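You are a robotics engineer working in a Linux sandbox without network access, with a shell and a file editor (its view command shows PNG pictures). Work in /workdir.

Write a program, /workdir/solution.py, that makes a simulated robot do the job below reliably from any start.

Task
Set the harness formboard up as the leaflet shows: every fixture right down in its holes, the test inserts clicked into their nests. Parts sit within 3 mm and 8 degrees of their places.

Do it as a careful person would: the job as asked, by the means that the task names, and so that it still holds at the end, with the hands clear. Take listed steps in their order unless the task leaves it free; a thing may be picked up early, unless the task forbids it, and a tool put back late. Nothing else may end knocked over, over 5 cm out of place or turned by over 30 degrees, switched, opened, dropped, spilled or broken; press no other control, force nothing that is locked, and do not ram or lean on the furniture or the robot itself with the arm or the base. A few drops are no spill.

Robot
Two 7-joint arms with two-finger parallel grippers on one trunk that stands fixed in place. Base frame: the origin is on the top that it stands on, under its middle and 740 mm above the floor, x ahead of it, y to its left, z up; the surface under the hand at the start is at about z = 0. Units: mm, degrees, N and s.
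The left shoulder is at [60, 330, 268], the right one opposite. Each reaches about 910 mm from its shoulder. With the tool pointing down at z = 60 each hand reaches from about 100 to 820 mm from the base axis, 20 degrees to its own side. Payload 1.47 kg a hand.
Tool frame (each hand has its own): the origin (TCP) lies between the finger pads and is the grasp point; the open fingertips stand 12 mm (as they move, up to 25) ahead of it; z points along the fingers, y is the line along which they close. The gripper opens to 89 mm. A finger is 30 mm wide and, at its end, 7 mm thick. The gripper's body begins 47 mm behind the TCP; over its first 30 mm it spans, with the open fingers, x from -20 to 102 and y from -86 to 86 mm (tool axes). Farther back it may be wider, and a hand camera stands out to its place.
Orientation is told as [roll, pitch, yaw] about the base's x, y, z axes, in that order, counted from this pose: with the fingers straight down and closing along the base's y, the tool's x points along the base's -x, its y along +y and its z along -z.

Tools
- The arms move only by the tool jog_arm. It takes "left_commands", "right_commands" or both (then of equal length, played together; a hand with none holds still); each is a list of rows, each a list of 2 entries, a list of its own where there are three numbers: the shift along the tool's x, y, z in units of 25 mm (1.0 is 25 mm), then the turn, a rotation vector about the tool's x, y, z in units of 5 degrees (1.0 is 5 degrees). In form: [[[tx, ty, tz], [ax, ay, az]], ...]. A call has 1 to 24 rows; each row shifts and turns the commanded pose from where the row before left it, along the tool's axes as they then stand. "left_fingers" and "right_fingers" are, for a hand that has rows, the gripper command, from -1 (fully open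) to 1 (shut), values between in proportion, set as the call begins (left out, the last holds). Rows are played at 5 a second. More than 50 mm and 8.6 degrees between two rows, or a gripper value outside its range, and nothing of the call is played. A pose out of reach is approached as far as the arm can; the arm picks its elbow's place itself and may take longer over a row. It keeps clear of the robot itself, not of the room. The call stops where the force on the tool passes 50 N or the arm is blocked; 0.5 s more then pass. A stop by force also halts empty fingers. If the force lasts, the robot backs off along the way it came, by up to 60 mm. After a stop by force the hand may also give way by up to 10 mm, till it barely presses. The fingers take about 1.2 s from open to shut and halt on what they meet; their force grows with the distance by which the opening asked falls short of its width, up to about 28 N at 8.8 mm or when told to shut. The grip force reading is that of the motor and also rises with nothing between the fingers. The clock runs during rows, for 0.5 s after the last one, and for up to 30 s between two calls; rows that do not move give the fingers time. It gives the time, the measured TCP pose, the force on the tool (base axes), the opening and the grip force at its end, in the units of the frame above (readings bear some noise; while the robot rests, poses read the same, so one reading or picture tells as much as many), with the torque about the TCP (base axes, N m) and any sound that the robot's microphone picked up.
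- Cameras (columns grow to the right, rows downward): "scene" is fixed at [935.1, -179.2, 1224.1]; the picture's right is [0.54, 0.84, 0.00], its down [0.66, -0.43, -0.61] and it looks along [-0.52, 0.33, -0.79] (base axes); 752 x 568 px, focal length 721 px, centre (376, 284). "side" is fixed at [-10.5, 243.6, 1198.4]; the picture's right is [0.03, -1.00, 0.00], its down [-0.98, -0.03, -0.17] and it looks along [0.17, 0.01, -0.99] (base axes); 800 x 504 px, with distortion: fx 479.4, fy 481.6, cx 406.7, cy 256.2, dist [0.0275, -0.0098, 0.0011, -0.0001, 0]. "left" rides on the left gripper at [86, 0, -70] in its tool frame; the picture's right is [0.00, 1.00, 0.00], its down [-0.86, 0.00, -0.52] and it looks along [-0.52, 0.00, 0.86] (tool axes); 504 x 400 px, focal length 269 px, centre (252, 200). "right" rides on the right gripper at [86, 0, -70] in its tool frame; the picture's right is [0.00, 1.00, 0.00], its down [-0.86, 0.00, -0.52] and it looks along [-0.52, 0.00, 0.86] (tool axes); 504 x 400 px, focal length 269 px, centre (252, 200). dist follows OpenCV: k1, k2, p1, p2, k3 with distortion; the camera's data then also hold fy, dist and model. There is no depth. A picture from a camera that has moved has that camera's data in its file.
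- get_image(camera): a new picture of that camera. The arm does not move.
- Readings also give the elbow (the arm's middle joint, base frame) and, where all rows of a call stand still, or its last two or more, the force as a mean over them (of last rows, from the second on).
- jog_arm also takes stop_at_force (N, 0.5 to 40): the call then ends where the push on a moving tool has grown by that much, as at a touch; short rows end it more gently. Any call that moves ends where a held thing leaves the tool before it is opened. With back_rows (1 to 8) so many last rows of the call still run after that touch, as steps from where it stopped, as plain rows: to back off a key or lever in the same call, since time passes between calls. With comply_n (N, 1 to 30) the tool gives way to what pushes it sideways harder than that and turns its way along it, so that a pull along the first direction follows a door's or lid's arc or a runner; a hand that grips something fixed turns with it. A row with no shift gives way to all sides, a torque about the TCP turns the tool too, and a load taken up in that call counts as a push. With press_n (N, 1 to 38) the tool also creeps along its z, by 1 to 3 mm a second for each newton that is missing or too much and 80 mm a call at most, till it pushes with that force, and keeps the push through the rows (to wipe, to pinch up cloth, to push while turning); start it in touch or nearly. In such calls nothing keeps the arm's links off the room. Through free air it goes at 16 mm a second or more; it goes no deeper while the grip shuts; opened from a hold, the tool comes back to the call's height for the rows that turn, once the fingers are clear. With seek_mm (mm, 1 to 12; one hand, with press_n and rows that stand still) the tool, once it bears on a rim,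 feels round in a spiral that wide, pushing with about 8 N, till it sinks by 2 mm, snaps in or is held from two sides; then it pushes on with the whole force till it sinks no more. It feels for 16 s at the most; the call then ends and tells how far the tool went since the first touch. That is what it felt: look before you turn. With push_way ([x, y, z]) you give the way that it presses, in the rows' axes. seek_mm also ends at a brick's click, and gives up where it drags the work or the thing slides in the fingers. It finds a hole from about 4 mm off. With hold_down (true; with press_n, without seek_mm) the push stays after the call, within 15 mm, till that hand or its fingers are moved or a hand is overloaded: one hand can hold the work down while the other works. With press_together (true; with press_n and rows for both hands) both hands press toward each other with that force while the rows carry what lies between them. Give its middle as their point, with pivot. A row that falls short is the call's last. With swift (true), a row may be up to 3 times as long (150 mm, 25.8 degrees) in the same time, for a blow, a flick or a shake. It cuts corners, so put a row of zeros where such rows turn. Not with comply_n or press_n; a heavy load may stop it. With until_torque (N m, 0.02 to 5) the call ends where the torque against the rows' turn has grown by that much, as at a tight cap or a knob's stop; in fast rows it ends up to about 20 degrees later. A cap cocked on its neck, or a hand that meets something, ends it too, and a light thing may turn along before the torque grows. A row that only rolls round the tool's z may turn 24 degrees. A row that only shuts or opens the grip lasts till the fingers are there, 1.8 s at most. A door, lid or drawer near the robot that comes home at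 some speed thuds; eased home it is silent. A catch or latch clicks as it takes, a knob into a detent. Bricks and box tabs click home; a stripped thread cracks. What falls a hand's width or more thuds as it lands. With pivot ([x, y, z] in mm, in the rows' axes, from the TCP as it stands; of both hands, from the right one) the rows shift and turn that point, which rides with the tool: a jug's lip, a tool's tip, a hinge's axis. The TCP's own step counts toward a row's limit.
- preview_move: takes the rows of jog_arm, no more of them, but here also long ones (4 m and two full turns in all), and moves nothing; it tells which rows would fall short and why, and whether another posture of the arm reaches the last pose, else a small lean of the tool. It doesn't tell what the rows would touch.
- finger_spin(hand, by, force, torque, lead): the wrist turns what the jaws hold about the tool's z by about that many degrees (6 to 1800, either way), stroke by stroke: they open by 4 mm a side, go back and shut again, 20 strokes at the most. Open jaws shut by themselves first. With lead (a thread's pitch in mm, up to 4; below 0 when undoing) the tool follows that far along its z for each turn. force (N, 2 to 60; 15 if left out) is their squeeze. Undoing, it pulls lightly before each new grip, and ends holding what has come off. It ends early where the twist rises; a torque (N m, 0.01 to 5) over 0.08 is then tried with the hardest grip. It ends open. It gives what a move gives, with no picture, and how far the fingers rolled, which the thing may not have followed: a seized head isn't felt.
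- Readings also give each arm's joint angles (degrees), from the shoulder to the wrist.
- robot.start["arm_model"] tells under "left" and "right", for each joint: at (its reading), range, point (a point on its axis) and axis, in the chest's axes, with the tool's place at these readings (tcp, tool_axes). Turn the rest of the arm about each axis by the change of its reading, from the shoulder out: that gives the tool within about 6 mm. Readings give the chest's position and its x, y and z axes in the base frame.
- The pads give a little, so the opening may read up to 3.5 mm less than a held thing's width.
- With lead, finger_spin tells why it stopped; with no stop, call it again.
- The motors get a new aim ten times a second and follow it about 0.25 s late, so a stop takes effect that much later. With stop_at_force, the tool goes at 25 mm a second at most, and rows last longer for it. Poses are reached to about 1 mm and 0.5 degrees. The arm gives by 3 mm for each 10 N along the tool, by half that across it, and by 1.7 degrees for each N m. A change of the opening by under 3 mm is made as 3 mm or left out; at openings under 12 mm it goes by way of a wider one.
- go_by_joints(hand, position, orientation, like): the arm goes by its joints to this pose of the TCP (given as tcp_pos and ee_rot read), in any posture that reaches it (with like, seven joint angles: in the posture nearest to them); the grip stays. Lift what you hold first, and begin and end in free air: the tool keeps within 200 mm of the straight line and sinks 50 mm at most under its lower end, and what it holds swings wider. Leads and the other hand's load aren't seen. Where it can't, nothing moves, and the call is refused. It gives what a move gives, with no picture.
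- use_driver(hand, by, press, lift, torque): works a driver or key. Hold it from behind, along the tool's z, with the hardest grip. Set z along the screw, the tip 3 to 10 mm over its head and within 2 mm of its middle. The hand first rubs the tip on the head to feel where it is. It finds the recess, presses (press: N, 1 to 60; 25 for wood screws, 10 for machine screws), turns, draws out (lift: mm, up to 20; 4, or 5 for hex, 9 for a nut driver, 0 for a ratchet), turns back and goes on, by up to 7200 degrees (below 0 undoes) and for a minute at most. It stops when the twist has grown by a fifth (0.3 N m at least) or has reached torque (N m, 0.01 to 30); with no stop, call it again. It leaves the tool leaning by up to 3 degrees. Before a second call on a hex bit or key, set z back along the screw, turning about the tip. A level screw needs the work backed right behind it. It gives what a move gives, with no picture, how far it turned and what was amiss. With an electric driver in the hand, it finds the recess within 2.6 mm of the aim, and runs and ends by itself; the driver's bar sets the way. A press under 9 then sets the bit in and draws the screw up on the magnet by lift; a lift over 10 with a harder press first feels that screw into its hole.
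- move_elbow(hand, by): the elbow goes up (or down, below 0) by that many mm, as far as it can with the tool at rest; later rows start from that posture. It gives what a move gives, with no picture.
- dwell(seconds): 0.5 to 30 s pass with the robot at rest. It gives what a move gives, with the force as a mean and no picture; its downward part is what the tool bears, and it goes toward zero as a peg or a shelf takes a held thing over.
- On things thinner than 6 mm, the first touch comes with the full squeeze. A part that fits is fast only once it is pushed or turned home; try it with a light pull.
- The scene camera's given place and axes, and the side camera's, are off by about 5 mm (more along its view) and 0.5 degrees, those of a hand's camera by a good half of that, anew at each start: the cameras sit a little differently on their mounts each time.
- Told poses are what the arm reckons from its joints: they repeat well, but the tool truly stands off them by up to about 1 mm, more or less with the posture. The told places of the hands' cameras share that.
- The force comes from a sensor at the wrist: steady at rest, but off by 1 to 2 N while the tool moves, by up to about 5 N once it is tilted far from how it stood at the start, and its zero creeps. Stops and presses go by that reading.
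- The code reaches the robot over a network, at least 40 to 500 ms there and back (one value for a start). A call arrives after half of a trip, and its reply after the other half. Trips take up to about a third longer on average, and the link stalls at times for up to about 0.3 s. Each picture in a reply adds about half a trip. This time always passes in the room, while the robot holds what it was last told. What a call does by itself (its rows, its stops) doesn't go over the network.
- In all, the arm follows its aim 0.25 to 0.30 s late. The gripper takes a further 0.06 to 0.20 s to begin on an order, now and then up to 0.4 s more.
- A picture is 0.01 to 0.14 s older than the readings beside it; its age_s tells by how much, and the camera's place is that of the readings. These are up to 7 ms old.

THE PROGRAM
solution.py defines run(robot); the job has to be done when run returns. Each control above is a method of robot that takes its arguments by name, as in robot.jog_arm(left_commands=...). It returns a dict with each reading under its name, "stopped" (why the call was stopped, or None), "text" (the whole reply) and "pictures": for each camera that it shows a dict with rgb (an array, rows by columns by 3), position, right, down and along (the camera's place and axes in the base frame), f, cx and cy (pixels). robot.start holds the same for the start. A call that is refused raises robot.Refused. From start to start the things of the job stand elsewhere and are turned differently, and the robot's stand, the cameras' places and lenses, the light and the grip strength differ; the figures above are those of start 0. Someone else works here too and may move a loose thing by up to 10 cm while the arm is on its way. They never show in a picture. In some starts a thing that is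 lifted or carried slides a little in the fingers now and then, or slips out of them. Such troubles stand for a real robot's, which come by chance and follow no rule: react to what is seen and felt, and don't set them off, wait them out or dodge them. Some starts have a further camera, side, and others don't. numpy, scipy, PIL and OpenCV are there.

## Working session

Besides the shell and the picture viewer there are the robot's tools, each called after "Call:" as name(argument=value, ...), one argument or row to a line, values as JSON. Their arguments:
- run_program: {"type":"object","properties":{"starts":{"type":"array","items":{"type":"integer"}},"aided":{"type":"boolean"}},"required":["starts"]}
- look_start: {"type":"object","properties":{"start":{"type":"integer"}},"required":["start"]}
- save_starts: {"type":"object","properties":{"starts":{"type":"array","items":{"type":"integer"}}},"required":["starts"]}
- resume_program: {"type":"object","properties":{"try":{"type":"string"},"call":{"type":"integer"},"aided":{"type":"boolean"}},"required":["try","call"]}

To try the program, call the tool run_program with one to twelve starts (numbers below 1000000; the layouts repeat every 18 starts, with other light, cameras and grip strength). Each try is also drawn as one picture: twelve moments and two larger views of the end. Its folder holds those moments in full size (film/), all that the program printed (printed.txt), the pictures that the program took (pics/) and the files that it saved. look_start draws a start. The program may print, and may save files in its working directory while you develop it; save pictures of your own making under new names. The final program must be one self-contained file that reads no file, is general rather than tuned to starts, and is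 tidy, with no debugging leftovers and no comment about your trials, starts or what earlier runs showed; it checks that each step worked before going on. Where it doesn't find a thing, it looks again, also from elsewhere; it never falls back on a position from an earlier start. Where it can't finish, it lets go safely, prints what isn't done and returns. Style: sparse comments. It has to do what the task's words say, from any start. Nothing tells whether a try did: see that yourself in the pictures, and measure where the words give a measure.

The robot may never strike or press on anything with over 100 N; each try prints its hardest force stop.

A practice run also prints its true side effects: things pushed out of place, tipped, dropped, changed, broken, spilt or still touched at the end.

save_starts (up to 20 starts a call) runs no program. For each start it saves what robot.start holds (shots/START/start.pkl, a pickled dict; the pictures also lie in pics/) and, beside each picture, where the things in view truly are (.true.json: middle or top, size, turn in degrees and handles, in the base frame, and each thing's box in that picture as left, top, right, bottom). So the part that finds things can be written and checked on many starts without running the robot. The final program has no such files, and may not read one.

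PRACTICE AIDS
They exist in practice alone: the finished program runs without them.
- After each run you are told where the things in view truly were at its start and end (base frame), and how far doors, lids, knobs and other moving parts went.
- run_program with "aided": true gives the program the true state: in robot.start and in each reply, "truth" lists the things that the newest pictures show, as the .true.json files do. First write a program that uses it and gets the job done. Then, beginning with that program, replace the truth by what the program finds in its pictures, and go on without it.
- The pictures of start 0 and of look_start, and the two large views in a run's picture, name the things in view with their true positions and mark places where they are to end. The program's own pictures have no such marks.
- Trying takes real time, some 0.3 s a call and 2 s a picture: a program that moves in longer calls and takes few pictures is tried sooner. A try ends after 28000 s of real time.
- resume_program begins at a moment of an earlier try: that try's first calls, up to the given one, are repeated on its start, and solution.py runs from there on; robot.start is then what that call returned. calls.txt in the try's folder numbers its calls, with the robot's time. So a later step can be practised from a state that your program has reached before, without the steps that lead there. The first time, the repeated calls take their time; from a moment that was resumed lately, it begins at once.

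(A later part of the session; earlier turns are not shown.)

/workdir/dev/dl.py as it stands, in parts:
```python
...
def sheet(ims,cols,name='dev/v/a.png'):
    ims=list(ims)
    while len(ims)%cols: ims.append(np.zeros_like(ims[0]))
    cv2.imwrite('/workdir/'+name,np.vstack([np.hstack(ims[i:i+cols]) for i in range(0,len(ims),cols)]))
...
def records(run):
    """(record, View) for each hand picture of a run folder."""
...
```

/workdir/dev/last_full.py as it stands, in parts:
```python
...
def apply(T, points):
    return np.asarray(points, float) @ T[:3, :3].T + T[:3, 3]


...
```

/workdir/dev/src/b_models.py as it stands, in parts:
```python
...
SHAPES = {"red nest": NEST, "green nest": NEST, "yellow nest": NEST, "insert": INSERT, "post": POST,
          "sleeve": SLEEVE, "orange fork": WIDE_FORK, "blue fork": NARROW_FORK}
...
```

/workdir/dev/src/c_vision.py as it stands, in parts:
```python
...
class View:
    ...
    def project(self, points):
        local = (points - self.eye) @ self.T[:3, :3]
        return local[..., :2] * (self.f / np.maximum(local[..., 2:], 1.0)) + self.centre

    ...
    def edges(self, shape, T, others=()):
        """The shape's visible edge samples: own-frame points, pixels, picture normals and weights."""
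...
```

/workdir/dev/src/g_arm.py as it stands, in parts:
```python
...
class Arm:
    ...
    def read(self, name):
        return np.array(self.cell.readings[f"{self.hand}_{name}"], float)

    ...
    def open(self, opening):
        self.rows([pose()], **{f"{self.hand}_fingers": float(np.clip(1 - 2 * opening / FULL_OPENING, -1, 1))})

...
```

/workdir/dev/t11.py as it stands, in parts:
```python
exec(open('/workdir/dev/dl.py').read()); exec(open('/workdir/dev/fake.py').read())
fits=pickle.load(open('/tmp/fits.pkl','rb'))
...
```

```bash
cd /workdir; cat dev/src/i_grips.py dev/src/j_plan.py; cat dev/debug.py dev/lg.sh dev/ed.py
```

```text
# ---------------------------------------------------------------- ways to hold a part

def patch(x, y, z):
    """Points a millimetre apart over (low, high) ranges; a single number is a half size."""
    return grid(*[np.arange(-s, s + 0.1) if np.isscalar(s) else np.arange(s[0], s[1] + 0.1) for s in (x, y, z)])


def fork_faces(span):
    ends = np.vstack([patch(2, (y - 2, y + 2), 0) for y in (-span, span)])
    return [(X, 16, patch(0, span + 4.5, (-18, -7)), 0), (Y, 2 * span + 12, patch(6.5, 0, (-18, -7)), 0), (Z, 63, ends, 1.5)]


# Where the pads may bear: closing direction, width, the points of the two faces, and a cost.
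FACES = {NEST: [(s * Y, 40, patch(23, 0, (-3, 15)), 0) for s in (1, -1)] + [(s * X, 48, patch(0, 19, (-3, 15)), 0) for s in (1, -1)],
         INSERT: [(X, 22, patch(0, 13, 14), 0), (Y, 28, patch(10, 0, 14), 0), (Z, 30, patch(10, 13, 0), 0.5)],
         POST: [(Y, 10, patch(0, 0, (-6, 26)), 0), (Y, 19, patch(0, 0, (-16.5, -8.5)), 0), (Z, 58, patch(3, 3, 0), 2)],
         SLEEVE: [(Y, 26.8, patch(0, 0, 12.5), 0), (Z, 26, patch(9, 9, 0), 0.5)],
         WIDE_FORK: fork_faces(13), NARROW_FORK: fork_faces(9)}


def likenesses(shape, T):
    """The poses that look the same as T."""
    step = {NEST: 360, POST: 15, SLEEVE: 15}.get(shape, 180)
    if step == 15 and abs(T[2, 2]) < 0.98:
        side, step = unit(np.cross(Z, T[:3, 2])), 180
        T = pose(T[:3, 3], np.c_[np.cross(side, T[:3, 2]), side, T[:3, 2]])
    turns = [rot(Z, spin) for spin in range(0, 360, step)]
    return T @ all_poses([(0, 0, 0)], turns + [R @ rot(Y, 180) for R in turns if shape is SLEEVE])


class Grips:
    """Tool poses in a part's frame, with the jaws' widths and costs. Those of one family differ only in place."""

    def __init__(self, poses, widths, costs, families):
        self.poses, self.widths, self.costs, self.families = map(np.array, (poses, widths, costs, families))


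@functools.cache
def grips_of(shape):
    rows = []
    for family, ((y, width, points, extra), pitch) in enumerate(itertools.product(FACES[shape], range(0, 181, 15))):
        z = rot(y, pitch) @ (X if y[2] else -Z)
        x = np.cross(y, z)
        u, v, hand = points @ x, points @ z, np.vstack([finger_spheres(width), PALM[:7]])
        for side, depth in grid(np.arange(-12, 13, 2 if width != 10 and np.ptp(v) < 32 else 4), np.arange(4, 29, 1.25)):
            side, tip = side + u.mean(), v.min() + depth
            held = (np.abs(u - side) < 14.5) & (v < tip - 0.7)
            spread = np.sqrt(u[held].var() + v[held].var()) if held.any() else 0
            H = pose(side * x + (tip - tip_reach(width)) * z, np.c_[x, y, z])
            if spread > 2.1 and clearance(carry(H[None], hand), [(shape, pose())])[0] > -0.3:
                lever = np.linalg.norm(points[held].mean(0)[:2])
                cost = 4 / spread + lever / 25 + abs(u[held].mean() - side) / 30 + 0.04 * max(0, 12 - depth)
                rows.append((H, width, cost + extra, family))
    return Grips(*zip(*rows))


# ---------------------------------------------------------------- choosing how to move a part

FLIP = pose(R=rot(Z, 180))
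# Heights over its resting place: where a part meets its holes, and between which it may be let go; and how deep it sinks.
Entry = namedtuple("Entry", "meets lowest highest sinks")
ENTRY = {shape: Entry(12, 0.5, 6.5, 12) for shape in PINS} | {INSERT: Entry(11, 2, 5, 11), SLEEVE: Entry(36, 0.5, 22, 0)}
ON_TOP = Entry(0, 0, 12, 0)
PLAYS = (6.0, 3.0)
# A hand at a part: the part's pose, the tool's, the jaws' play, and the pose and posture from which it comes down.
Stance = namedtuple("Stance", "arm part tool width play top posture")


def finger_room(tools, widths, play, things, floor=0.0):
    room = np.full(len(tools), FAR)
    for width in np.unique(widths):
        spheres = np.vstack([finger_spheres(width), finger_spheres(width + 2 * play), PALM[:7] + [0, 0, 0, 3]])
        for k in np.array_split(np.flatnonzero(widths == width), len(tools) // 2000 + 1):
            if len(k):
                room[k] = clearance(carry(tools[k], spheres), things, floor)
    return room


def lowest_tips(tools, widths):
    tips = tools[..., 2, 3] + tools[..., 2, 2] * tip_reach(widths)
    return tips - 15 * np.abs(tools[..., 2, 0]) - (widths / 2 + 7) * np.abs(tools[..., 2, 1])


def release_height(shape, T, tools, widths, entry):
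    """How far over its resting pose T a part is let go, so that the fingertips stay off the surface."""
    surface = apply(T, shape.vertices)[:, 2].min() + entry.sinks
    return np.maximum(surface + 1.8 - lowest_tips(tools, widths), entry.lowest)


def reach_costs(arm, tools, things):
    """How awkward the tool poses are for an arm; infinite where it can't take them."""
    cost = np.full(len(tools), np.inf)
    index = np.flatnonzero(np.linalg.norm(tools[:, :3, 3] - 200 * tools[:, :3, 2] - arm.kin.shoulder, axis=1) < 800)
    if len(index):
        q, ok = arm.kin.postures(tools[index])
        index, q = index[ok], q[ok]
    if len(index):
        room, own = arm.margins(q, PALM, things)
        awkward = arm.effort(q) + np.clip(1 - room / 25, 0, 1) + 4 * np.clip(1 - own / 50, 0, 1) ** 2
        cost[index] = np.where((room > 0) & (own > SELF_MARGIN - 5), awkward, np.inf)
    return cost


def setback_costs(arm, tools):
    """Tool poses like those that went wrong before cost more."""
    cost = np.zeros(tools.shape[:-2])
    for T, penalty in arm.setbacks:
        distance = np.linalg.norm(tools[..., :3, 3] - T[:3, 3], axis=-1)
        turned = np.sum(tools[..., :3, :3] * T[:3, :3], axis=(-1, -2)) < 1 + 2 * np.cos(np.radians(10))
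        cost += penalty * np.exp(-(distance / 12) ** 2) * ~turned
    return cost


class Site:
    """Poses of a part at one place, and what it costs each hand, either way round, to hold it there by each grip.

    With an entry, the part is brought there and may be let go a little higher where the fingers need the room."""

    def __init__(self, cell, shape, poses, things, grips=None, use=True, entry=None, plays=PLAYS):
        self.cell, self.poses, self.things, self.plays = cell, poses, things, plays
        self.grips = grips = grips or grips_of(shape)
        self.tools = poses[:, None] @ grips.poses
        widths = np.broadcast_to(grips.widths, self.tools.shape[:2])
        self.rises, self.depth = np.zeros(widths.shape), entry.meets if entry else 0
        if entry:
            self.rises = release_height(shape, poses[0], self.tools, widths, entry)
            self.tools[..., 2, 3] += self.rises
            use = use & (self.rises <= entry.highest)
        tilt, roll = np.degrees(np.arccos(np.clip(-self.tools[..., 2, 2], -1, 1))), np.abs(self.tools[..., 2, 1])
        use = use & (tilt < 68) & (roll < (0.2 if shape in (POST, SLEEVE) else 0.65)) & (lowest_tips(self.tools, widths) > 1.4)

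        def near(shapes):
            return [(s, T) for s, T in shapes if s.distance(apply(inv(T), poses[:1, :3, 3]))[0] < 130]

        cost, self.room = np.full(widths.shape, np.inf), np.full(widths.shape, -np.inf)
        for k, play in enumerate(plays):
            todo = use & (cost > 0.7)
            self.room[todo] = room = finger_room(self.tools[todo], widths[todo], play, near(things))
            cost[todo] = np.minimum(cost[todo], np.where(room > 1.4, 1.2 / np.maximum(room, 1) + 0.6 * k, np.inf))
        todo, body = np.isfinite(cost), near([(MAST, pose()), *(arm.column for arm in cell.arms)])
        if body:
            own = finger_room(self.tools[todo], widths[todo], plays[-1], body, -np.inf)
            cost[todo] += np.where(own > SELF_MARGIN, 5 * np.clip(1 - own / ROOMY, 0, 1) ** 2, np.inf)
        cost += 0.5 * (tilt / 45) ** 2 + 2 * roll + self.rises / (20 if self.depth else 3)
        self.costs = np.array([[cost + setback_costs(arm, self.tools @ T) for T in (pose(), FLIP)] for arm in cell.arms])
        groups = [(p, members) for family in np.unique(grips.families)
                  for members in [np.flatnonzero(grips.families == family)]
                  for p in np.flatnonzero(np.isfinite(cost[:, members]).any(1))]
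        if groups:
            tools = np.array([self.tools[p, m[(cost[p, m] + grips.costs[m]).argmin()]] for p, m in groups])
            for a, arm in enumerate(cell.arms):
                reach = reach_costs(arm, np.vstack([tools, tools @ FLIP]), things).reshape(2, -1)
                for (p, members), both in zip(groups, reach.T):
                    self.costs[a, :, p, members] += both

    @property
    def best(self):
        """The least cost for each hand, way round and grip."""
        return self.costs.min(2)

    @property
    def usable(self):
        return np.isfinite(self.costs).any((0, 1, 2))

    def only(self, arm):
        """Rules out all but that hand, the way round that the grips give."""
        self.costs[self.cell.arms.index(arm.other)] = self.costs[:, 1] = np.inf
        return self

    def skewed_grips(self):
        """Slightly shifted and turned variants of the grips that leave the fingers most room."""
        index = np.argsort(-self.room.max(0), kind="stable")[:200]
        skews = grid((-1, 0, 1), range(-6, 7, 2))
        poses = self.grips.poses[index, None] @ np.array([pose(X * x, rot(Z, turn)) for x, turn in skews])
        widths, costs, families = (np.repeat(a[index, None], len(skews), 1)
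                                   for a in (self.grips.widths, self.grips.costs, self.grips.families))
        return Grips(poses.reshape(-1, 4, 4), widths.ravel(), (costs + np.abs(skews[:, 1]) / 10).ravel(),
                     (20 * families + skews[:, 1]).ravel())

    def stance(self, a, flip, grip):
        """The checked stance for a choice of hand, way round and grip, or None."""
        costs, arm, width = self.costs[a, flip], self.cell.arms[a], self.grips.widths[grip]
        for p in np.argsort(costs[:, grip])[:4]:
            if np.isinf(costs[p, grip]):
                break
            tool = self.tools[p, grip] @ (FLIP if flip else pose())
            room = [finger_room(tool[None], np.array([width]), play, self.things)[0] for play in self.plays]
            for play in self.plays[0 if room[0] > min(3, room[-1]) - 0.3 else -1:]:
                way = way_down(arm, tool, width + 2 * play, max(self.depth - self.rises[p, grip], 0), self.things)
                if way:
                    return Stance(arm, shifted(self.poses[p], Z * self.rises[p, grip]), tool, width, play, *way)
            alike = (self.grips.families == self.grips.families[grip])
            costs[p, alike] += 0.15
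            costs[p, alike & (np.linalg.norm(self.grips.poses - self.grips.poses[grip], axis=(1, 2)) < 3.5)] = np.inf
        return None


def way_down(arm, tool, opening, depth, things):
    """The pose over the bench from which the tool can come down in the plane of its fingers, and the posture there."""
    q, ok = arm.kin.postures(tool[None])
    if not ok[0]:
        return None
    up, hand = upward(tool), np.vstack([PALM + [0, 0, 0, 2], finger_spheres(opening)])
    height = max(arm.cell.headroom - (carry(tool[None], hand)[0] @ [0, 0, 1, -1]).min(), depth + 40) / up[2]
    outward, ways = unit((tool[:3, 3] - arm.kin.shoulder) * [1, 1, 0]), []
    for aside in (0, -100 * tool[:3, 2] * [1, 1, 0], 60 * outward, -60 * outward):
        middle = shifted(tool, up * (depth + 25))
        top = shifted(tool, up * height + aside)
        way = np.array([blend(tool, middle, s) for s in (0, 0.3, 0.6)] + [blend(middle, top, s) for s in np.linspace(0, 1, 6)])
        path, ok = arm.kin.solve(way, np.repeat(q, len(way), 0))
        if ok.all():
            room, own = arm.margins(path, hand, things)
            if room.min() > 1.2 and room[-1] > 10 and own.min() > SELF_MARGIN:
                ways.append((own[-1], top, path[-1]))
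                if own[-1] > ROOMY:
                    break
    return max(ways, key=lambda way: way[0])[1:] if ways else None


def choose(*sites, rounds=60):
    """The cheapest checked stances at the sites that share one hand and grip, with their cost."""
    for _ in range(rounds):
        total = sum(site.best for site in sites) + sites[0].grips.costs
        choice = np.unravel_index(total.argmin(), total.shape)
        if np.isinf(total[choice]):
            break
        stances = list(itertools.takewhile(bool, (site.stance(*choice) for site in sites)))
        if len(stances) == len(sites):
            return total[choice], stances
    return np.inf, None


def estimate(*sites):
    return (sum(site.best for site in sites) + sites[0].grips.costs).min()


def free_spots(cell, part, racks):
    """Roomy places on the table, and on the racks if these are allowed, well apart and best first."""
    points = grid(np.arange(130, 641, 15), cell.board[1, 3] + np.arange(-555, 556, 15), [0])
    room, things = np.full(len(points), 110.0), cell.things(part) + cell.frame()
    for shape, T in things:
        inside = (shape.high - np.abs(apply(inv(T), points)))[:, :2].min(1)
        on_top = (inside > 35) & (shape is RACK and racks)
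        points[on_top, 2] = RACK_TOP
        distance = shape.distance(apply(inv(T), points * [1, 1, 0] + 14 * Z)) + 25 * (shape in (RACK, BOARD))
        room = np.where(on_top, room, np.minimum(room, distance))
    radii = np.array([np.linalg.norm((points - arm.kin.shoulder)[:, :2], axis=1) for arm in cell.arms])
    score = room - np.abs(radii - 470).min(0) / 6 - np.abs(points[:, 1] - cell.board[1, 3]) / 20
    score[(room < 65) | ~cell.vacant(points)] = -np.inf
    spots = []
    while len(spots) < 6 and np.isfinite(score.max()):
        spots.append(points[score.argmax()])
        score[np.linalg.norm(points - spots[-1], axis=1) < 170] = -np.inf
    return spots


# The sides that may be up when a part is put down on the way, with a cost for the risk that it topples or rolls.
STATIONS = {NEST: [(Z, 0.5), (Y, 0), (-Y, 0)], INSERT: [(Z, 0), (X, 0), (Y, 0)], POST: [(Z, 1), (X, 1)],
            SLEEVE: [(Z, 0), (X, 4)], WIDE_FORK: [(X, 0), (Z, 1)], NARROW_FORK: [(X, 0), (Z, 1)]}


def stations(cell, part, grips, fetch, onward):
    """Sets of poses in which to put a part down, cheapest first with the move that follows.

    fetch tells what it costs each hand, either way round, to get the part by each of the grips; onward is its next site."""
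    shape, things, options = part.shape, cell.things(part), []
    for up, risk in STATIONS[shape] + [(part.T[2, :3], 8)]:
        if any(cost < risk + 2 for cost, _ in options):
            continue
        R = align(up, Z)
        for spot in free_spots(cell, part, not (shape in PINS and up[2] > 0.5)):
            place = spot - Z * ((shape.vertices @ R[2]).min() - 0.3)
            yaws = [0] if up is Z and shape in (POST, SLEEVE) else range(0, 180 if up is Z and shape is not NEST else 360, 30)
            poses = np.array([likenesses(shape, pose(place, rot(Z, yaw) @ R)) for yaw in yaws])

            def leg(grips, costs, entry):
                site = Site(cell, shape, np.vstack(poses), things, grips, np.isfinite(costs).any((0, 1)), entry, PLAYS[:1])
                return (site.costs.reshape(2, 2, *poses.shape[:2], -1).min(3) + (costs + grips.costs)[:, :, None]).min((0, 1, 3))

            there = leg(grips, fetch, ON_TOP) + risk
            if np.isfinite(there).any():
                options += zip(there + np.minimum(leg(onward.grips, onward.best, None), 14 - 2 * up[2]), poses)
    return [poses for cost, poses in sorted(options, key=lambda option: option[0]) if np.isfinite(cost)]


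# ---- development only
import pickle, time, traceback
_state = {"cell": None, "calls": 0, "pics": 0, "t0": time.time()}


def note(*things):
    cell = _state["cell"]
    t = cell.readings.get("t", 0) if cell else 0
    with open("log.txt", "a") as f, np.printoptions(suppress=True, linewidth=200):
        print(f"[c{_state['calls']} p{_state['pics']} t{t:.0f} w{time.time() - _state['t0']:.0f}]",
              *(np.round(t, 2) if isinstance(t, np.ndarray) else round(float(t), 2) if isinstance(t, (float, np.floating)) else t for t in things), file=f)


class _Spy:
    def __init__(self, robot):
        self._robot = robot

    def __getattr__(self, name):
        item = getattr(self._robot, name)
        if name in ("start", "Refused"):
            return item

        def wrapped(**arguments):
            _state["calls"] += name != "preview_move"
            _state["pics"] += name == "get_image"
            try:
                reply = item(**arguments)
            except self._robot.Refused as e:
                note("   REFUSED", name, str(e)[:200], {k: np.round(v, 0).tolist() if not isinstance(v, str) else v for k, v in arguments.items() if "commands" not in k})
                raise
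            extra = {k: str(v)[:230] for k, v in reply.items() if not k.startswith(("left_", "right_", "chest")) and k not in ("t", "text", "stopped", "heard", "pictures")}
            if extra and "preview" not in name or "short" in str(extra):
                note("   +", name, extra)
            if reply.get("stopped") and "as much as was asked" not in reply["stopped"] and "it sank" not in reply["stopped"] or reply.get("heard"):
                note("   *", name, "stopped:", str(reply.get("stopped"))[:150], "heard:", reply.get("heard"))
            return reply
        return wrapped


_look = Arm.look


def _logged_look(self):
    view = _look(self)
    names = {id(globals()[n]): n for n in ("FINGER", "MAST", "COLUMN", "LEAFLET")}
    cell = self.cell
    record = dict(n=_state["pics"], call=_state["calls"], hand=self.hand, T=view.T, f=view.f, centre=view.centre, slack=view.slack, gain=view.gain, spheres=view.spheres,
                  blockers=[(names[id(s)], T) for s, T in view.blockers], tool=self.T, opening=self.opening, q=self.q, board=cell.board, armboard=self.board,
                  leaflet=cell.leaflet, racks=cell.racks, load=self.load and (self.load[0].kind, self.load[1]),
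                  parts=[(p.kind, p.T, p.slot, p.fit) for p in cell.parts])
    with open("views.pkl", "ab") as f:
        pickle.dump(record, f)
    return view


Arm.look = _logged_look
_init = Cell.__init__


def _logged_init(self, robot):
    _state["cell"] = None
    _init(self, _Spy(robot))
    _state["cell"] = self


Cell.__init__ = _logged_init
# usage: lg.sh run from_call to_call
awk -v a=$2 -v b=$3 '{c=$1; gsub(/[^0-9]/,"",c); if (c+0>=a && c+0<=b) print}' /workdir/runs/$1/log.txt | grep -v "   board " | sed -E 's/ t[0-9]+ w[0-9]+\]/]/; s/  +/ /g' | cut -c1-${4:-200}
def edit(f,*pairs):
    p=f'/workdir/dev/{f}.py' if '/' in f or f in('debug','dl') else f'/workdir/dev/src/{f}.py'
    s=open(p).read()
    for a,b in pairs:
        assert s.count(a)==1,(f,a,s.count(a))
        s=s.replace(a,b)
    open(p,'w').write(s)
```

```bash
cd /workdir; sh dev/lg.sh 017_start2 480 800 170 | grep -v "+ get_image" | head -120
```

```text
[c480 p90] + jog_arm {"right joints allow a turn about the tool's z of": '[190.0, -160.0]'}
[c481 p90] + jog_arm {"right joints allow a turn about the tool's z of": '[190.0, -160.0]', 'stopped in row 8 (right hand)': "the force on the tool changed by as much as 
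[c481 p90] lower [-0.32 -0.22 13.87] False height 2.07 rise 2.0 [ 0.9 -0.5 1.2]
[c483 p91] load [ 0.07 -0.06 0.26] [ 0.25 0.38 -0.27] 0.71
[c483 p91] in [ 0.04 -0.73 1.9 ] 0.45
[c484 p91] + jog_arm {"right joints allow a turn about the tool's z of": '[190.0, -160.0]'}
[c486 p91] + jog_arm {"right joints allow a turn about the tool's z of": '[190.0, -160.0]'}
[c487 p91] + jog_arm {"right joints allow a turn about the tool's z of": '[190.0, -160.0]'}
[c489 p92] sits insert 1 [-0.05 0.17 0.4 ] 1.46 0.84
[c492 p93] sits insert 2 [-0.03 0.26 0.51] 1.85 0.75
[c493 p93] + jog_arm {"right joints allow a turn about the tool's z of": '[140.0, -310.0]'}
[c497 p94] + jog_arm {"right joints allow a turn about the tool's z of": '[80.0, -360.0]'}
[c498 p94] + jog_arm {"right joints allow a turn about the tool's z of": '[80.0, -360.0]'}
[c499 p94] + jog_arm {"right joints allow a turn about the tool's z of": '[80.0, -360.0]'}
[c500 p94] + jog_arm {"right joints allow a turn about the tool's z of": '[80.0, -360.0]'}
[c501 p94] + jog_arm {"right joints allow a turn about the tool's z of": '[80.0, -360.0]'}
[c502 p94] + jog_arm {"right joints allow a turn about the tool's z of": '[80.0, -360.0]', 'stopped in row 8 (right hand)': "the force on the tool changed by as much as w
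[c503 p94] + jog_arm {"right joints allow a turn about the tool's z of": '[80.0, -360.0]'}
[c503 p94] * jog_arm stopped: None heard: snap
[c503 p94] press 20 0.81 [ 0.57 0.69 -0.39] [-3.7 -7.8 20. ]
[c504 p94] + jog_arm {"right joints allow a turn about the tool's z of": '[80.0, -360.0]'}
[c505 p94] + jog_arm {"right joints allow a turn about the tool's z of": '[80.0, -360.0]'}
[c506 p94] + jog_arm {"right joints allow a turn about the tool's z of": '[80.0, -360.0]'}
[c506 p94] plan insert [ 307.92 -224.01 27.28] [1. 0. 0.] slot 3 cost 3.2
[c507 p94] + jog_arm {"left joints allow a turn about the tool's z of": '[240.0, -110.0]'}
[c519 p95] pick insert left 28 6.0 tilt 45 seen [-0.15 -0.15 0.29] 0.2 0.81 0.97 
[c520 p95] + jog_arm {"left joints allow a turn about the tool's z of": '[50.0, -360.0]'}
[c521 p95] + jog_arm {"left joints allow a turn about the tool's z of": '[50.0, -360.0]'}
[c522 p95] + jog_arm {"left joints allow a turn about the tool's z of": '[50.0, -360.0]'}
[c523 p95] + jog_arm {"left joints allow a turn about the tool's z of": '[50.0, -360.0]'}
[c524 p95] + jog_arm {"left joints allow a turn about the tool's z of": '[50.0, -360.0]'}
[c525 p95] + jog_arm {"left joints allow a turn about the tool's z of": '[40.0, -360.0]'}
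[c526 p95] + jog_arm {"left joints allow a turn about the tool's z of": '[40.0, -360.0]'}
[c526 p95] grasp True [ 0.39 0.06 -0.22] 28.1
[c527 p95] + jog_arm {"left joints allow a turn about the tool's z of": '[50.0, -360.0]'}
[c528 p95] + jog_arm {"left joints allow a turn about the tool's z of": '[60.0, -280.0]'}
[c531 p95] + jog_arm {"left joints allow a turn about the tool's z of": '[140.0, -200.0]'}
[c533 p96] load [0.2 0.19 0.61] [0.15 0.19 0.1 ] 0.55
[c534 p96] + jog_arm {"left joints allow a turn about the tool's z of": '[140.0, -200.0]'}
[c535 p96] + jog_arm {"left joints allow a turn about the tool's z of": '[140.0, -200.0]'}
[c536 p96] + jog_arm {"left joints allow a turn about the tool's z of": '[150.0, -200.0]'}
[c536 p96] lower [-0.1 0.13 13.66] True height 2.26 rise 2.0 [-0.4 0.2 0.2]
[c538 p97] load [0.29 0.08 0.54] [ 0.14 0.46 -0.14] 0.65
[c538 p97] in [ 0.09 -0.07 1.71] 0.71
[c539 p97] + jog_arm {"left joints allow a turn about the tool's z of": '[150.0, -200.0]'}
[c541 p97] + jog_arm {"left joints allow a turn about the tool's z of": '[140.0, -200.0]'}
[c542 p97] + jog_arm {"left joints allow a turn about the tool's z of": '[140.0, -210.0]'}
[c544 p98] sits insert 1 [ 0.01 0.13 -1.01] 4.55 0.72
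[c548 p99] sits insert 2 [ 0.32 -0.69 -0.67] 3.52 0.56
[c549 p99] + jog_arm {"left joints allow a turn about the tool's z of": '[270.0, -190.0]'}
[c553 p100] + jog_arm {"left joints allow a turn about the tool's z of": '[320.0, -120.0]'}
[c554 p100] + jog_arm {"left joints allow a turn about the tool's z of": '[320.0, -120.0]'}
[c555 p100] + jog_arm {"left joints allow a turn about the tool's z of": '[320.0, -120.0]', 'stopped in row 7 (left hand)': "the force on the tool changed by as much as w
[c556 p100] + jog_arm {"left joints allow a turn about the tool's z of": '[320.0, -120.0]'}
[c556 p100] press 20 0.85 [1.5 0.11 0.35] [-7.7 1.9 20.4]
[c557 p100] + jog_arm {"left joints allow a turn about the tool's z of": '[320.0, -120.0]'}
[c557 p100] * jog_arm stopped: None heard: snap
[c557 p100] press 30 0.85 [ 0.6 0.21 -0.45] [-12.3 3.6 28.7]
[c558 p100] + jog_arm {"left joints allow a turn about the tool's z of": '[320.0, -120.0]'}
[c559 p100] + jog_arm {"left joints allow a turn about the tool's z of": '[320.0, -120.0]'}
[c560 p100] + jog_arm {"left joints allow a turn about the tool's z of": '[320.0, -120.0]'}
[c560 p100] plan insert [ 257.63 -390.96 11.74] [1. 0. 0.] slot 4 cost inf
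[c560 p100] station [ 535. -289.7 11.3] [1. 0. 0.] 1.32
[c561 p100] + jog_arm {"right joints allow a turn about the tool's z of": '[30.0, -310.0]'}
[c568 p101] pick insert right 28 6.0 tilt 15 seen [ 1.13 -0.35 0.47] 0.7 0.84 0.97 
[c569 p101] + jog_arm {"right joints allow a turn about the tool's z of": '[230.0, -200.0]'}
[c570 p101] + jog_arm {"right joints allow a turn about the tool's z of": '[230.0, -170.0]'}
[c571 p101] + jog_arm {"right joints allow a turn about the tool's z of": '[230.0, -170.0]'}
[c572 p101] + jog_arm {"right joints allow a turn about the tool's z of": '[230.0, -170.0]'}
[c573 p101] + jog_arm {"right joints allow a turn about the tool's z of": '[230.0, -170.0]'}
[c574 p101] + jog_arm {"right joints allow a turn about the tool's z of": '[200.0, -170.0]'}
[c575 p101] + jog_arm {"right joints allow a turn about the tool's z of": '[200.0, -170.0]'}
[c575 p101] grasp True [-0.03 0.56 0.08] 28.1
[c576 p101] + jog_arm {"right joints allow a turn about the tool's z of": '[230.0, -200.0]'}
[c577 p101] + jog_arm {"right joints allow a turn about the tool's z of": '[260.0, -230.0]'}
[c579 p101] + jog_arm {"right joints allow a turn about the tool's z of": '[260.0, -160.0]'}
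[c581 p102] load [-0.17 -0.28 0.22] [-0.69 0.9 -0.28] 0.78
[c582 p102] + jog_arm {"right joints allow a turn about the tool's z of": '[260.0, -160.0]'}
[c583 p102] + jog_arm {"right joints allow a turn about the tool's z of": '[260.0, -160.0]', 'stopped in row 10 (right hand)': "the force on the tool changed by as much a
[c583 p102] down [ 0.09 -0.06 1.03] [ 0.1 -0.1 0. ]
[c584 p102] + jog_arm {"right joints allow a turn about the tool's z of": '[260.0, -160.0]'}
[c586 p102] + jog_arm {"right joints allow a turn about the tool's z of": '[260.0, -160.0]'}
[c587 p102] + jog_arm {"right joints allow a turn about the tool's z of": '[220.0, -140.0]'}
[c593 p104] inspect insert [ 535.13 -289.78 12.33] -> [ 535.61 -290.21 12.47] 0.82 2
[c593 p104] mouth [0.39, 0.03, None, None]
[c593 p104] plan insert [ 535.53 -290.15 11.38] [ 1. -0. 0.] slot 4 cost 3.1
[c594 p104] + jog_arm {"right joints allow a turn about the tool's z of": '[100.0, -260.0]'}
[c598 p105] pick insert right 28 6.0 tilt 45 seen [-0.55 -0.26 0.31] 0.1 0.76 0.98 
[c599 p105] + jog_arm {"right joints allow a turn about the tool's z of": '[310.0, -30.0]'}
[c600 p105] + jog_arm {"right joints allow a turn about the tool's z of": '[310.0, -30.0]'}
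[c601 p105] + jog_arm {"right joints allow a turn about the tool's z of": '[310.0, -30.0]'}
[c602 p105] + jog_arm {"right joints allow a turn about the tool's z of": '[310.0, -30.0]'}
[c603 p105] + jog_arm {"right joints allow a turn about the tool's z of": '[310.0, -30.0]'}
[c604 p105] + jog_arm {"right joints allow a turn about the tool's z of": '[320.0, -30.0]'}
[c605 p105] + jog_arm {"right joints allow a turn about the tool's z of": '[320.0, -30.0]'}
[c605 p105] grasp True [-0.87 -0.11 0.11] 28.1
[c606 p105] + jog_arm {"right joints allow a turn about the tool's z of": '[310.0, -30.0]'}
[c607 p105] + jog_arm {"right joints allow a turn about the tool's z of": '[300.0, -50.0]'}
[c610 p105] + jog_arm {"right joints allow a turn about the tool's z of": '[240.0, -160.0]'}
[c612 p106] load [-0.68 -0.34 0.09] [-0.31 -1.36 0.15] 0.77
[c613 p106] + jog_arm {"right joints allow a turn about the tool's z of": '[240.0, -160.0]'}
[c614 p106] + jog_arm {"right joints allow a turn about the tool's z of": '[240.0, -160.0]'}
[c615 p106] + jog_arm {"right joints allow a turn about the tool's z of": '[240.0, -160.0]', 'stopped in row 5 (right hand)': "the force on the tool changed by as much as
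[c615 p106] lower [ 0.14 0.33 13.7 ] False height 11.0 rise 2.0 [ 0.3 -0.2 -0.4]
[c616 p106] + jog_arm {"right joints allow a turn about the tool's z of": '[240.0, -160.0]', 'the right tool went since the first touch': '[0.1, -1.8, -9.7]', 'stopped in
[c616 p106] seek [ 0.34 -1.37 1.2 ]
[c618 p107] load [ 0.15 -0.01 0.1 ] [-0.04 0.03 0.06] 0.75
[c618 p107] in [ 0.13 -1.59 1.39] 1.02
[c619 p107] + jog_arm {"right joints allow a turn about the tool's z of": '[240.0, -160.0]'}
[c621 p107] + jog_arm {"right joints allow a turn about the tool's z of": '[240.0, -150.0]'}
[c622 p107] + jog_arm {"right joints allow a turn about the tool's z of": '[210.0, -150.0]'}
[c624 p108] sits insert 1 [0.43 0.17 0.79] 0.81 0.84
[c628 p109] sits insert 2 [0.58 0.11 0.77] 1.08 0.72
[c629 p109] + jog_arm {"right joints allow a turn about the tool's z of": '[110.0, -230.0]'}
[c633 p110] + jog_arm {"right joints allow a turn about the tool's z of": '[50.0, -290.0]'}
[c634 p110] + jog_arm {"right joints allow a turn about the tool's z of": '[50.0, -290.0]'}
[c635 p110] + jog_arm {"right joints allow a turn about the tool's z of": '[50.0, -290.0]', 'stopped in row 7 (right hand)': "the force on the tool changed by as much as 
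[c636 p110] + jog_arm {"right joints allow a turn about the tool's z of": '[50.0, -300.0]'}
[c636 p110] press 20 1.19 [2.32 1.17 0.69] [-5.4 -3.7 20.1]
[c637 p110] + jog_arm {"right joints allow a turn about the tool's z of": '[50.0, -300.0]'}
```

```bash
cd /workdir; cat dev/src/b_models.py | sed -n 60,177p; cat dev/dl.py
```

```text
            low, high = vertices.min(0), vertices.max(0)
            middle, half = (low + high) / 2, (high - low) / 2
            turned = np.hypot(*(vertices - middle)[:, :2].T).max() < 1.02 * half[0]
            self.solids.append((middle, half, turned))
        self.planes = np.array(planes)
        for line in marks:
            face = int(np.abs(np.c_[line, np.ones(len(line))] @ self.planes.T).max(0).argmin())
            pairs = zip(line, np.roll(line, -1, 0)) if len(line) > 2 else [line]
            edges += [(a, b, face, face, bold) for a, b in pairs]
        samples = []
        for a, b, f, g, crease in edges:
            length = np.linalg.norm(b - a)
            n = max(1, round(length / spacing))
            samples += [[*(a + (b - a) * (i + 0.5) / n), *unit(b - a), f, g, crease, length / n / spacing]
                        for i in range(n)]
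        samples = np.array(samples)
        self.points, self.tangents, self.faces = samples[:, :3], samples[:, 3:6], samples[:, 6:8].astype(int)
        self.creases, self.lengths = samples[:, 8], samples[:, 9]
        self.vertices = np.vstack(pieces)
        self.radius = np.linalg.norm(self.vertices, axis=1).max()
        self.low, self.high = self.vertices.min(0), self.vertices.max(0)
        self.sketches = {}

    def hides(self, points, eye, shrink=0.15):
        """Which of the points (own frame) this shape hides from the eye."""
        near = points @ self.planes[:, :3].T + self.planes[:, 3] + shrink
        far = self.planes[:, :3] @ eye + self.planes[:, 3] + shrink
        t = near / np.where(near == far, 1e-9, near - far)
        enter = np.where(near > 0, np.where(far > 0, 9, t), 0)
        leave = np.where((near <= 0) & (far > 0), t, 1)
        return (np.maximum.reduceat(enter, self.starts, 1) < np.minimum.reduceat(leave, self.starts, 1)).any(1)

    def outline(self, eye):
        """Indices and weights of the edge samples that the eye (own frame) sees."""
        front = (self.planes[:, :3] @ eye + self.planes[:, 3] > 0)[self.faces].sum(1)
        weight = np.where(front == 1, 1.0, (front == 2) * self.creases) * self.lengths
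        index = np.flatnonzero(weight)
        index = index[~self.hides(self.points[index], eye)]
        return index, weight[index]

    def sketch(self, direction):
        """A fixed number of evenly spread edge samples as seen from one of DIRECTIONS."""
        if direction not in self.sketches:
            index, weight = self.outline(DIRECTIONS[direction] * 7 * self.radius)
            share = np.cumsum(weight) / weight.sum()
            self.sketches[direction] = index[np.searchsorted(share, (np.arange(self.detail) + 0.5) / self.detail)]
        return self.sketches[direction]

    def distance(self, points):
        """Distance from points (own frame) to the boxes and cylinders round the pieces."""
        best = np.full(len(points), np.inf)
        for middle, half, turned in self.solids:
            d = np.abs(points - middle)
            d = np.c_[np.hypot(d[:, 0], d[:, 1]), d[:, 2]] - half[1:] if turned else d - half
            best = np.minimum(best, np.sqrt((np.maximum(d, 0) ** 2).sum(1)) + np.minimum(d.max(1), 0))
        return best


class Stand(Shape):
    """A shape of slanted pieces, whose distance goes by its faces."""

    def distance(self, points):
        return np.maximum.reduceat(points @ self.planes[:, :3].T + self.planes[:, 3], self.starts, 1).min(1)


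def fork_shape(span):
    base = block(8, span + 6, (-19.5, -5.5), 1.45)
    caps = [lathe([(2.7, 23.7), (4, 25.6), (4, 29.5), (2.1, 31.5)], 0, y, 12) for y in (-span, span)]
    prongs = [lathe([(2.5, -6), (2.5, 24)], 0, y, 12) for y in (-span, span)]
    pins = [lathe([(2.2, -31.5), (2.9, -30.3), (2.9, -19)], 0, y, 12) for y in (-span, span)]
    return Shape([base, *caps, *prongs, *pins], painted=3)


NEST = Shape([block(24, 20, (-4, 16)), lathe([(3.2, -16), (3.9, -14.8), (3.9, -3)], 13.5, 0, 12),
              lathe([(1.8, -16), (2.4, -14.8), (2.4, -3)], -13.5, 0, 12)],
             [frame((-6.5, 16.5), (-14.5, 14.5), 16)], painted=1)
INSERT = Shape([block(11, 14, 15, 0.6)], [frame((-9.4, 9.4), (-12.5, 12.5), 15)])
POST = Shape([lathe([(9.5, -17), (9.5, -8), (8.5, -7)], sides=20), lathe([(5, -8), (5, 26.5), (3, 29)]),
              lathe([(3.2, -29), (3.9, -27.8), (3.9, -16)], sides=12)], painted=2)
SLEEVE = Shape([lathe([(13.4, s * 13), (13.4, s * 11), (11.2, s * 9.5)], sides=24) for s in (-1, 1)]
               + [lathe([(11.2, -12), (11.2, 12)], sides=24)], [ring(5.3, 13), ring(5.3, -13)])
WIDE_FORK, NARROW_FORK = fork_shape(13), fork_shape(9)

BOARD_TOP, RACK_TOP = 28.0, 16.0
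PINS = {NEST: [(13.5, 0, 8.3), (-13.5, 0, 5.3)], POST: [(0, 0, 8.3)],
        WIDE_FORK: [(0, 13, 6.2), (0, -13, 6.2)], NARROW_FORK: [(0, 9, 6.2), (0, -9, 6.2)]}
# The leaflet's plan in the board's frame, in its order: part, place, turn.
PLAN = [("red nest", (0, 200, 32), 90), ("green nest", (75, -203, 32), -90), ("yellow nest", (-75, -203, 32), -90),
        ("insert", (0, 205, 52), 90), ("insert", (75, -208, 52), -90), ("insert", (-75, -208, 52), -90),
        ("post", (54, -92, 45), 0), ("post", (-54, -92, 45), 0),
        ("sleeve", (54, -92, 51), 0), ("sleeve", (-54, -92, 51), 0),
        ("orange fork", (0, 125, 47.5), 90), ("orange fork", (0, 60, 47.5), 90),
        ("blue fork", (35.5, -35, 47.5), -51.7), ("blue fork", (-35.5, -35, 47.5), 51.7),
        ("blue fork", (75, -140, 47.5), 90), ("blue fork", (-75, -140, 47.5), 90)]
SHAPES = {"red nest": NEST, "green nest": NEST, "yellow nest": NEST, "insert": INSERT, "post": POST,
          "sleeve": SLEEVE, "orange fork": WIDE_FORK, "blue fork": NARROW_FORK}


def board_shape():
    marks = stripe((0, 14), (0, 176), 8.6, BOARD_TOP)
    for x in (-75, 75):
        marks += stripe((0.08 * x, 2.4), (x, -85), 5, BOARD_TOP) + stripe((x, -86), (x, -178), 5, BOARD_TOP)
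    for name, place, turn in PLAN:
        for x, y, bore in PINS.get(SHAPES[name], ()):
            marks.append(ring(bore / 2, BOARD_TOP, *(place + rot(Z, turn) @ [x, y, 0])[:2], 10))
    slabs = [block(115.2, 240.4, (20, BOARD_TOP)), block(115, 240, (0, 20))]
    return Shape(slabs, marks, spacing=3, detail=300, bold=3)


BOARD = board_shape()
RACK = Shape([block(115, 85, (0, RACK_TOP))], spacing=4, detail=100)
LEAFLET = Stand([prism([(-96.5, 2), (-93, 0), (58, 263), (54.5, 265)], (-210, 210)), block(96.5, 210, (0, 2))]
                + [prism([(-90, 2), (85, 2), (22, 200)], (y - 2, y + 2)) for y in (-125, 125)], spacing=6, detail=200)
COLUMN = Shape([lathe([(63, 0), (63, 12)]), lathe([(50, 0), (50, 230)]), block((-100, -40), 25, (0, 45))], spacing=50)
GUARDED_COLUMN = Shape([*COLUMN.pieces, lathe([(56, 0), (56, 60)], 12)], spacing=50)
MAST = Stand([lathe([(48, 0), (48, 45), (40, 85)]), block((-115, 52), 26, (70, 125), 8),
              np.vstack([ring(20, 100, -12), ring(20, 1000, -226)])], spacing=50)
FINGER = Shape([block(15, (0, 7), (-42, 0)), block(9, (0, 14), (-42, -11)), block(9, (0, 22), (-60, -36))], spacing=50)
import pickle,glob,json,time,sys
for _f in sorted(glob.glob('/workdir/dev/src/[a-y]_*.py')): exec(compile(open(_f).read(),_f,'exec'))
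def note(*t): print(*(np.round(x,2) if isinstance(x,np.ndarray) else x for x in t),flush=True)
np.set_printoptions(suppress=True,precision=2,linewidth=170)
def told(c): return pose(c['position'],Rotation.from_matrix(np.c_[c['right'],c['down'],c['along']]).as_matrix())
def tool(d,h): return pose(d[h+'_tcp_pos'],Rotation.from_euler('xyz',d[h+'_ee_rot'],degrees=True).as_matrix()@DOWN)
def overlay(view,items,size=140,S=3,centre=None,flip=False):
    c=view.project(items[0][1][:3,3] if centre is None else centre); o=np.round(c-size/2).astype(int)
    im=cv2.warpAffine(view.rgb[...,::-1].copy(),np.array([[S,0,(-o[0]+.5)*S-.5],[0,S,(-o[1]+.5)*S-.5]],float),(int(size*S),int(size*S)),flags=cv2.INTER_CUBIC)
    for sh,T in items:
        for u in view.edges(sh,T)[1]:
            x,y=np.round((u-o+.5)*S-.5).astype(int); cv2.circle(im,(int(x),int(y)),1,(255,0,255),-1)
    return im
def sheet(ims,cols,name='dev/v/a.png'):
    ims=list(ims)
    while len(ims)%cols: ims.append(np.zeros_like(ims[0]))
    cv2.imwrite('/workdir/'+name,np.vstack([np.hstack(ims[i:i+cols]) for i in range(0,len(ims),cols)]))
def picfile(f):
    c=json.load(open(f[:-4]+'.json')); c=c.get('camera',c) if isinstance(c.get('camera'),dict) else c
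    c['rgb']=cv2.imread(f)[...,::-1].copy(); return c
def draw(view,items,S=1.0,others=()):
    im=cv2.resize(view.rgb[...,::-1],None,fx=S,fy=S,interpolation=cv2.INTER_CUBIC)
    for sh,T in items:
        for u in view.edges(sh,T,others)[1]:
            x,y=np.round((u+.5)*S-.5).astype(int); cv2.circle(im,(int(x),int(y)),1 if S>1.3 else 0,(255,0,255),-1)
    return im
def undump(d):
    v=View(dict(rgb=d['rgb'],f=d['f'],cx=d['centre'][0]+.5,cy=d['centre'][1]+.5),d['T'],[(globals()[n],T) for n,T in d['blockers']],d['spheres'],d['slack'],d.get('gain',1.0)); return v
def data(n):
    return pickle.load(open(sorted(glob.glob(f'/workdir/runs/*_start{n}/data.pkl'))[-1],'rb'))
def kind_of(t):
    n=t['name']; return next(k for k in SHAPES if all(w in n for w in k.split()))
def furn(d): return [(BOARD,d['board']),*((RACK,d['board']@pose([0,y,0])) for y in (-360,360))]
STARTS=(0,1,2,4,5,7,9,10,13,16)
def records(run):
    """(record, View) for each hand picture of a run folder."""
    out=[]; f=open(f'/workdir/runs/{run}/views.pkl','rb')
    files=sorted((x for h in HANDS for x in glob.glob(f'/workdir/runs/{run}/pics/*_{h}.png') if '/000_' not in x),key=lambda x:int(x.split('/')[-1].split('_')[0]))
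    while True:
        try: r=pickle.load(f)
        except EOFError: break
        fs=files[len(out):len(out)+1]; assert not fs or r['hand'] in fs[0]
        r['rgb']=cv2.imread(fs[0])[...,::-1].copy() if fs else None
        r['view']=undump(r) if fs else None
        out.append(r)
    return out
def rec_things(r,but=None):
    th=[(BOARD,r['board']),*((RACK,T) for T in r['racks']),(LEAFLET,r['leaflet'])]
    return th+[(SHAPES[k],T) for k,T,s,f in r['parts'] if but is None or np.linalg.norm(T[:3,3]-but)>12]
```

```bash
cd /workdir; cat > dev/lg.sh <<'E'
# usage: lg.sh run from_call to_call
awk -v a=$2 -v b=$3 '{c=$1; gsub(/[^0-9]/,"",c); if (c+0>=a && c+0<=b) print}' /workdir/runs/$1/log.txt | grep -v "   board \|   + " | sed -E 's/ t[0-9]+ w[0-9]+\]/]/; s/  +/ /g' | cut -c1-${4:-200}
E
sh dev/lg.sh 017_start2 640 800 170 | head -70; echo; sh dev/lg.sh 017_start6 490 600 170 | head -50
```

```text
[c640 p110] plan post [417.92 367.9 29.14] [-0. -0. 1.] slot 6 cost 0.7
[c649 p111] pick post left 10 6.0 tilt 0 seen [ 0.17 -0.48 0.02] 0.2 0.57 0.53 
[c654 p111] grasp True [0.13 0.01 0.13] 10.1
[c660 p112] load [-0.23 -0.5 -0.08] [-0.86 -1.11 0. ] 0.58
[c664 p112] lower [-0.13 -0.29 14.32] True height 0.62 rise 0.5 [ 0.3 -0.2 -0.1]
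[c666 p113] load [ 0.01 -0.06 0.05] [ 0.17 0.02 -0. ] 0.54
[c666 p113] in [-0.26 0.03 0.67] 0.21
[c672 p114] sits post 1 [-0.26 -0.2 -0.95] 0.79 0.66
[c672 p114] plan post [266.55 360.9 25.03] [0.17 0.37 0.91] slot 7 cost 1.2
[c684 p115] pick post right 10 6.0 tilt 9 seen [ 0.49 -0.34 0.04] 2.5 0.37 0.66 
[c688 p115] grasp True [0.46 0.39 0.12] 10.1
[c694 p116] load [ 0.21 -0.06 -0.15] [ 2.07 4.18 -0.75] 0.43
[c699 p116] lower [ 0.32 0.03 13.9 ] False height 10.7 rise 0.5 [-0.2 0.2 0.2]
[c700 p116] seek [-2.08 1.73 5.3 ]
[c702 p117] load [-7.41 -0.51 3.65] [-1.14 8.79 0.48] 0.54
[c702 p117] in [-9.08 6.6 4.59] 8.0
[c706 p118] load [ 2.12 0.35 -1.32] [-1.2 12.49 0.79] 0.64
[c713 p119] load [-0.35 0.01 0.09] [-0.17 2.45 0.16] 0.76
[c715 p119] lower [ 0.34 0.23 14.93] False height 12.63 rise 3.1 [-0.5 0.5 -0.3]
[c716 p119] seek [-3.16 -2.17 7.23]
[c718 p120] load [-7.94 -0.13 5.55] [ 0.77 -30.59 -0.41] 0.55
[c718 p120] in [ 5.72 -4.84 8.51] 30.95
[c722 p121] load [ 0.02 -0. -0.01] [ 0.09 -0.22 -0.02] 0.58
[c724 p121] lower [ 0.55 -0.77 11.09] False height 6.89 rise 0.5 [-0.4 0.4 -0.1]
[c726 p122] load [0.1 0.11 0.06] [-0.24 0.68 0.04] 0.54
[c726 p122] in [0.59 0.02 6.72] 0.88
[c732 p123] sits post 1 [-0.03 -0.39 5.92] 0.42 0.12
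[c735 p124] sits post 2 [-0.25 -0.61 5.7 ] 3.17 0.12
[c738 p125] sits post 3 [-0.41 -0.15 6.56] 0.99 0.1
[c738 p125] sits post 3 [-0.41 -0.15 6.56] 0.99 0.1
[c738 p125] TROUBLE the post is not right down in its seat
[c742 p126] inspect post [271.67 8.42 52.6 ] -> [283.58 9.7 39.12] 0.28 3
[c756 p130] inspect post [ 611.47 -147.91 35.55] -> [ 586.78 -138.2 60.26] 0.33 2
[c763 p132] inspect post [ 412.85 -140.19 55.75] -> [ 432.46 -116.11 36.77] 0.47 2
[c770 p134] inspect post [ 558.42 -123.1 21.42] -> [ 560.06 -106.25 22.52] 0.44 3
[c792 p139] inspect post [207.77 394.07 26.25] -> [206.72 368.02 34.47] 0.13 2

[c493 p79] REFUSED go_by_joints it found no way there; nothing moved {'hand': 'left', 'position': [292.0, -197.0, 134.0], 'orientation': [1.0, -35.0, 165.0], 'like': [57.
[c493 p79] TROUBLE go_by_joints was refused: it found no way there; nothing moved
[c499 p80] load [-0.03 0.05 -0.06] [ 0.06 1.28 -0.06] 0.53
[c501 p80] down [-0.1 -0.1 -0.21] [ 1. -0.1 -0.2]
[c511 p82] inspect post [519.98 380.76 29.02] -> [521.73 380.71 29.33] 0.63 2
[c511 p82] plan post [521.66 380.58 29.11] [0. 0. 1.] slot 7 cost 0.6
[c516 p83] pick post left 10 6.0 tilt 0 seen [ 0.03 0.19 -0.01] 0.4 0.58 0.56 
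[c523 p83] grasp True [ 0.59 -0.21 -0.21] 9.9
[c530 p84] load [0.1 0.15 0.1 ] [ 0.99 0.61 -0.03] 0.55
[c533 p84] lower [-0.29 -0.34 15.19] True height -0.11 rise 0.5 [ 0.3 -0.1 -0.2]
[c535 p85] load [-21.22 -0.37 12.17] [ -0.85 -21.48 -0.08] 0.57
[c535 p85] in [ -5.69 20.25 -11.99] 21.33
[c539 p86] load [0.98 0.07 0.74] [-0.25 3.58 -0.08] 0.56
[c541 p86] lower [-0.35 0.25 14.68] True height 0.08 rise 0.5 [-0.4 -0.2 0.1]
[c543 p87] load [ 0.34 -0.01 0.25] [-0.04 1.18 -0.01] 0.62
[c543 p87] in [ 0.04 -0.34 0.14] 1.19
[c549 p88] sits post 1 [-0.41 0.16 1. ] 8.4 0.16
[c552 p89] sits post 2 [-0.38 -0.25 -3.99] 4.08 0.1
[c556 p90] sits post 3 [-0.69 -0.33 -2.66] 4.06 0.1
[c556 p90] sits post 3 [-0.69 -0.33 -2.66] 4.06 0.1
[c556 p90] TROUBLE the post is not right down in its seat
[c559 p91] inspect post [ 271.21 -191.6 45.74] -> [ 268.88 -189.79 42. ] 0.37 3
[c573 p95] inspect post [ 56.06 176.65 28.57] -> [ 65.86 157.96 41.23] 0.12 2
[c600 p101] inspect post [ 428.78 -323.3 35.42] -> [ 432.63 -323.24 38.11] 0.27 3
```

```bash
cd /workdir; cat > /tmp/v1.py <<'E'
exec(open('/workdir/dev/dl.py').read())
run=sys.argv[1]; ps=[int(a) for a in sys.argv[2].split(',')]
size=int(sys.argv[3]) if len(sys.argv)>3 else 200
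R=records(run); ims=[]
for r in R:
    if r['n'] in ps:
        v=r['view']
        if r['load']:
            it=[(SHAPES[r['load'][0]],r['tool']@r['load'][1])]; c=it[0][1][:3,3]
        else:
            it=[]; c=np.array([float(a) for a in sys.argv[4].split(',')]) if len(sys.argv)>4 else apply(r['tool'],[0,0,30])
        u=v.project(c); o=np.round(u-size/2).astype(int); S=400/size
        im=cv2.warpAffine(v.rgb[...,::-1].copy(),np.array([[S,0,(-o[0]+.5)*S-.5],[0,S,(-o[1]+.5)*S-.5]],float),(400,400),flags=cv2.INTER_CUBIC)
        for sh,T in it:
            for u in v.edges(sh,T)[1][::2]:
                x,y=np.round((u-o+.5)*S-.5).astype(int); cv2.circle(im,(int(x),int(y)),1,(255,0,255),-1)
        cv2.putText(im,f"p{r['n']} c{r['call']}",(5,18),0,.6,(0,0,255),2); ims.append(im)
sheet(ims,4)
E
python /tmp/v1.py 017_start2 115,116,117,118,119,120,121,122,123,124,125 260 271,8,45
```

```text
(no output)
```

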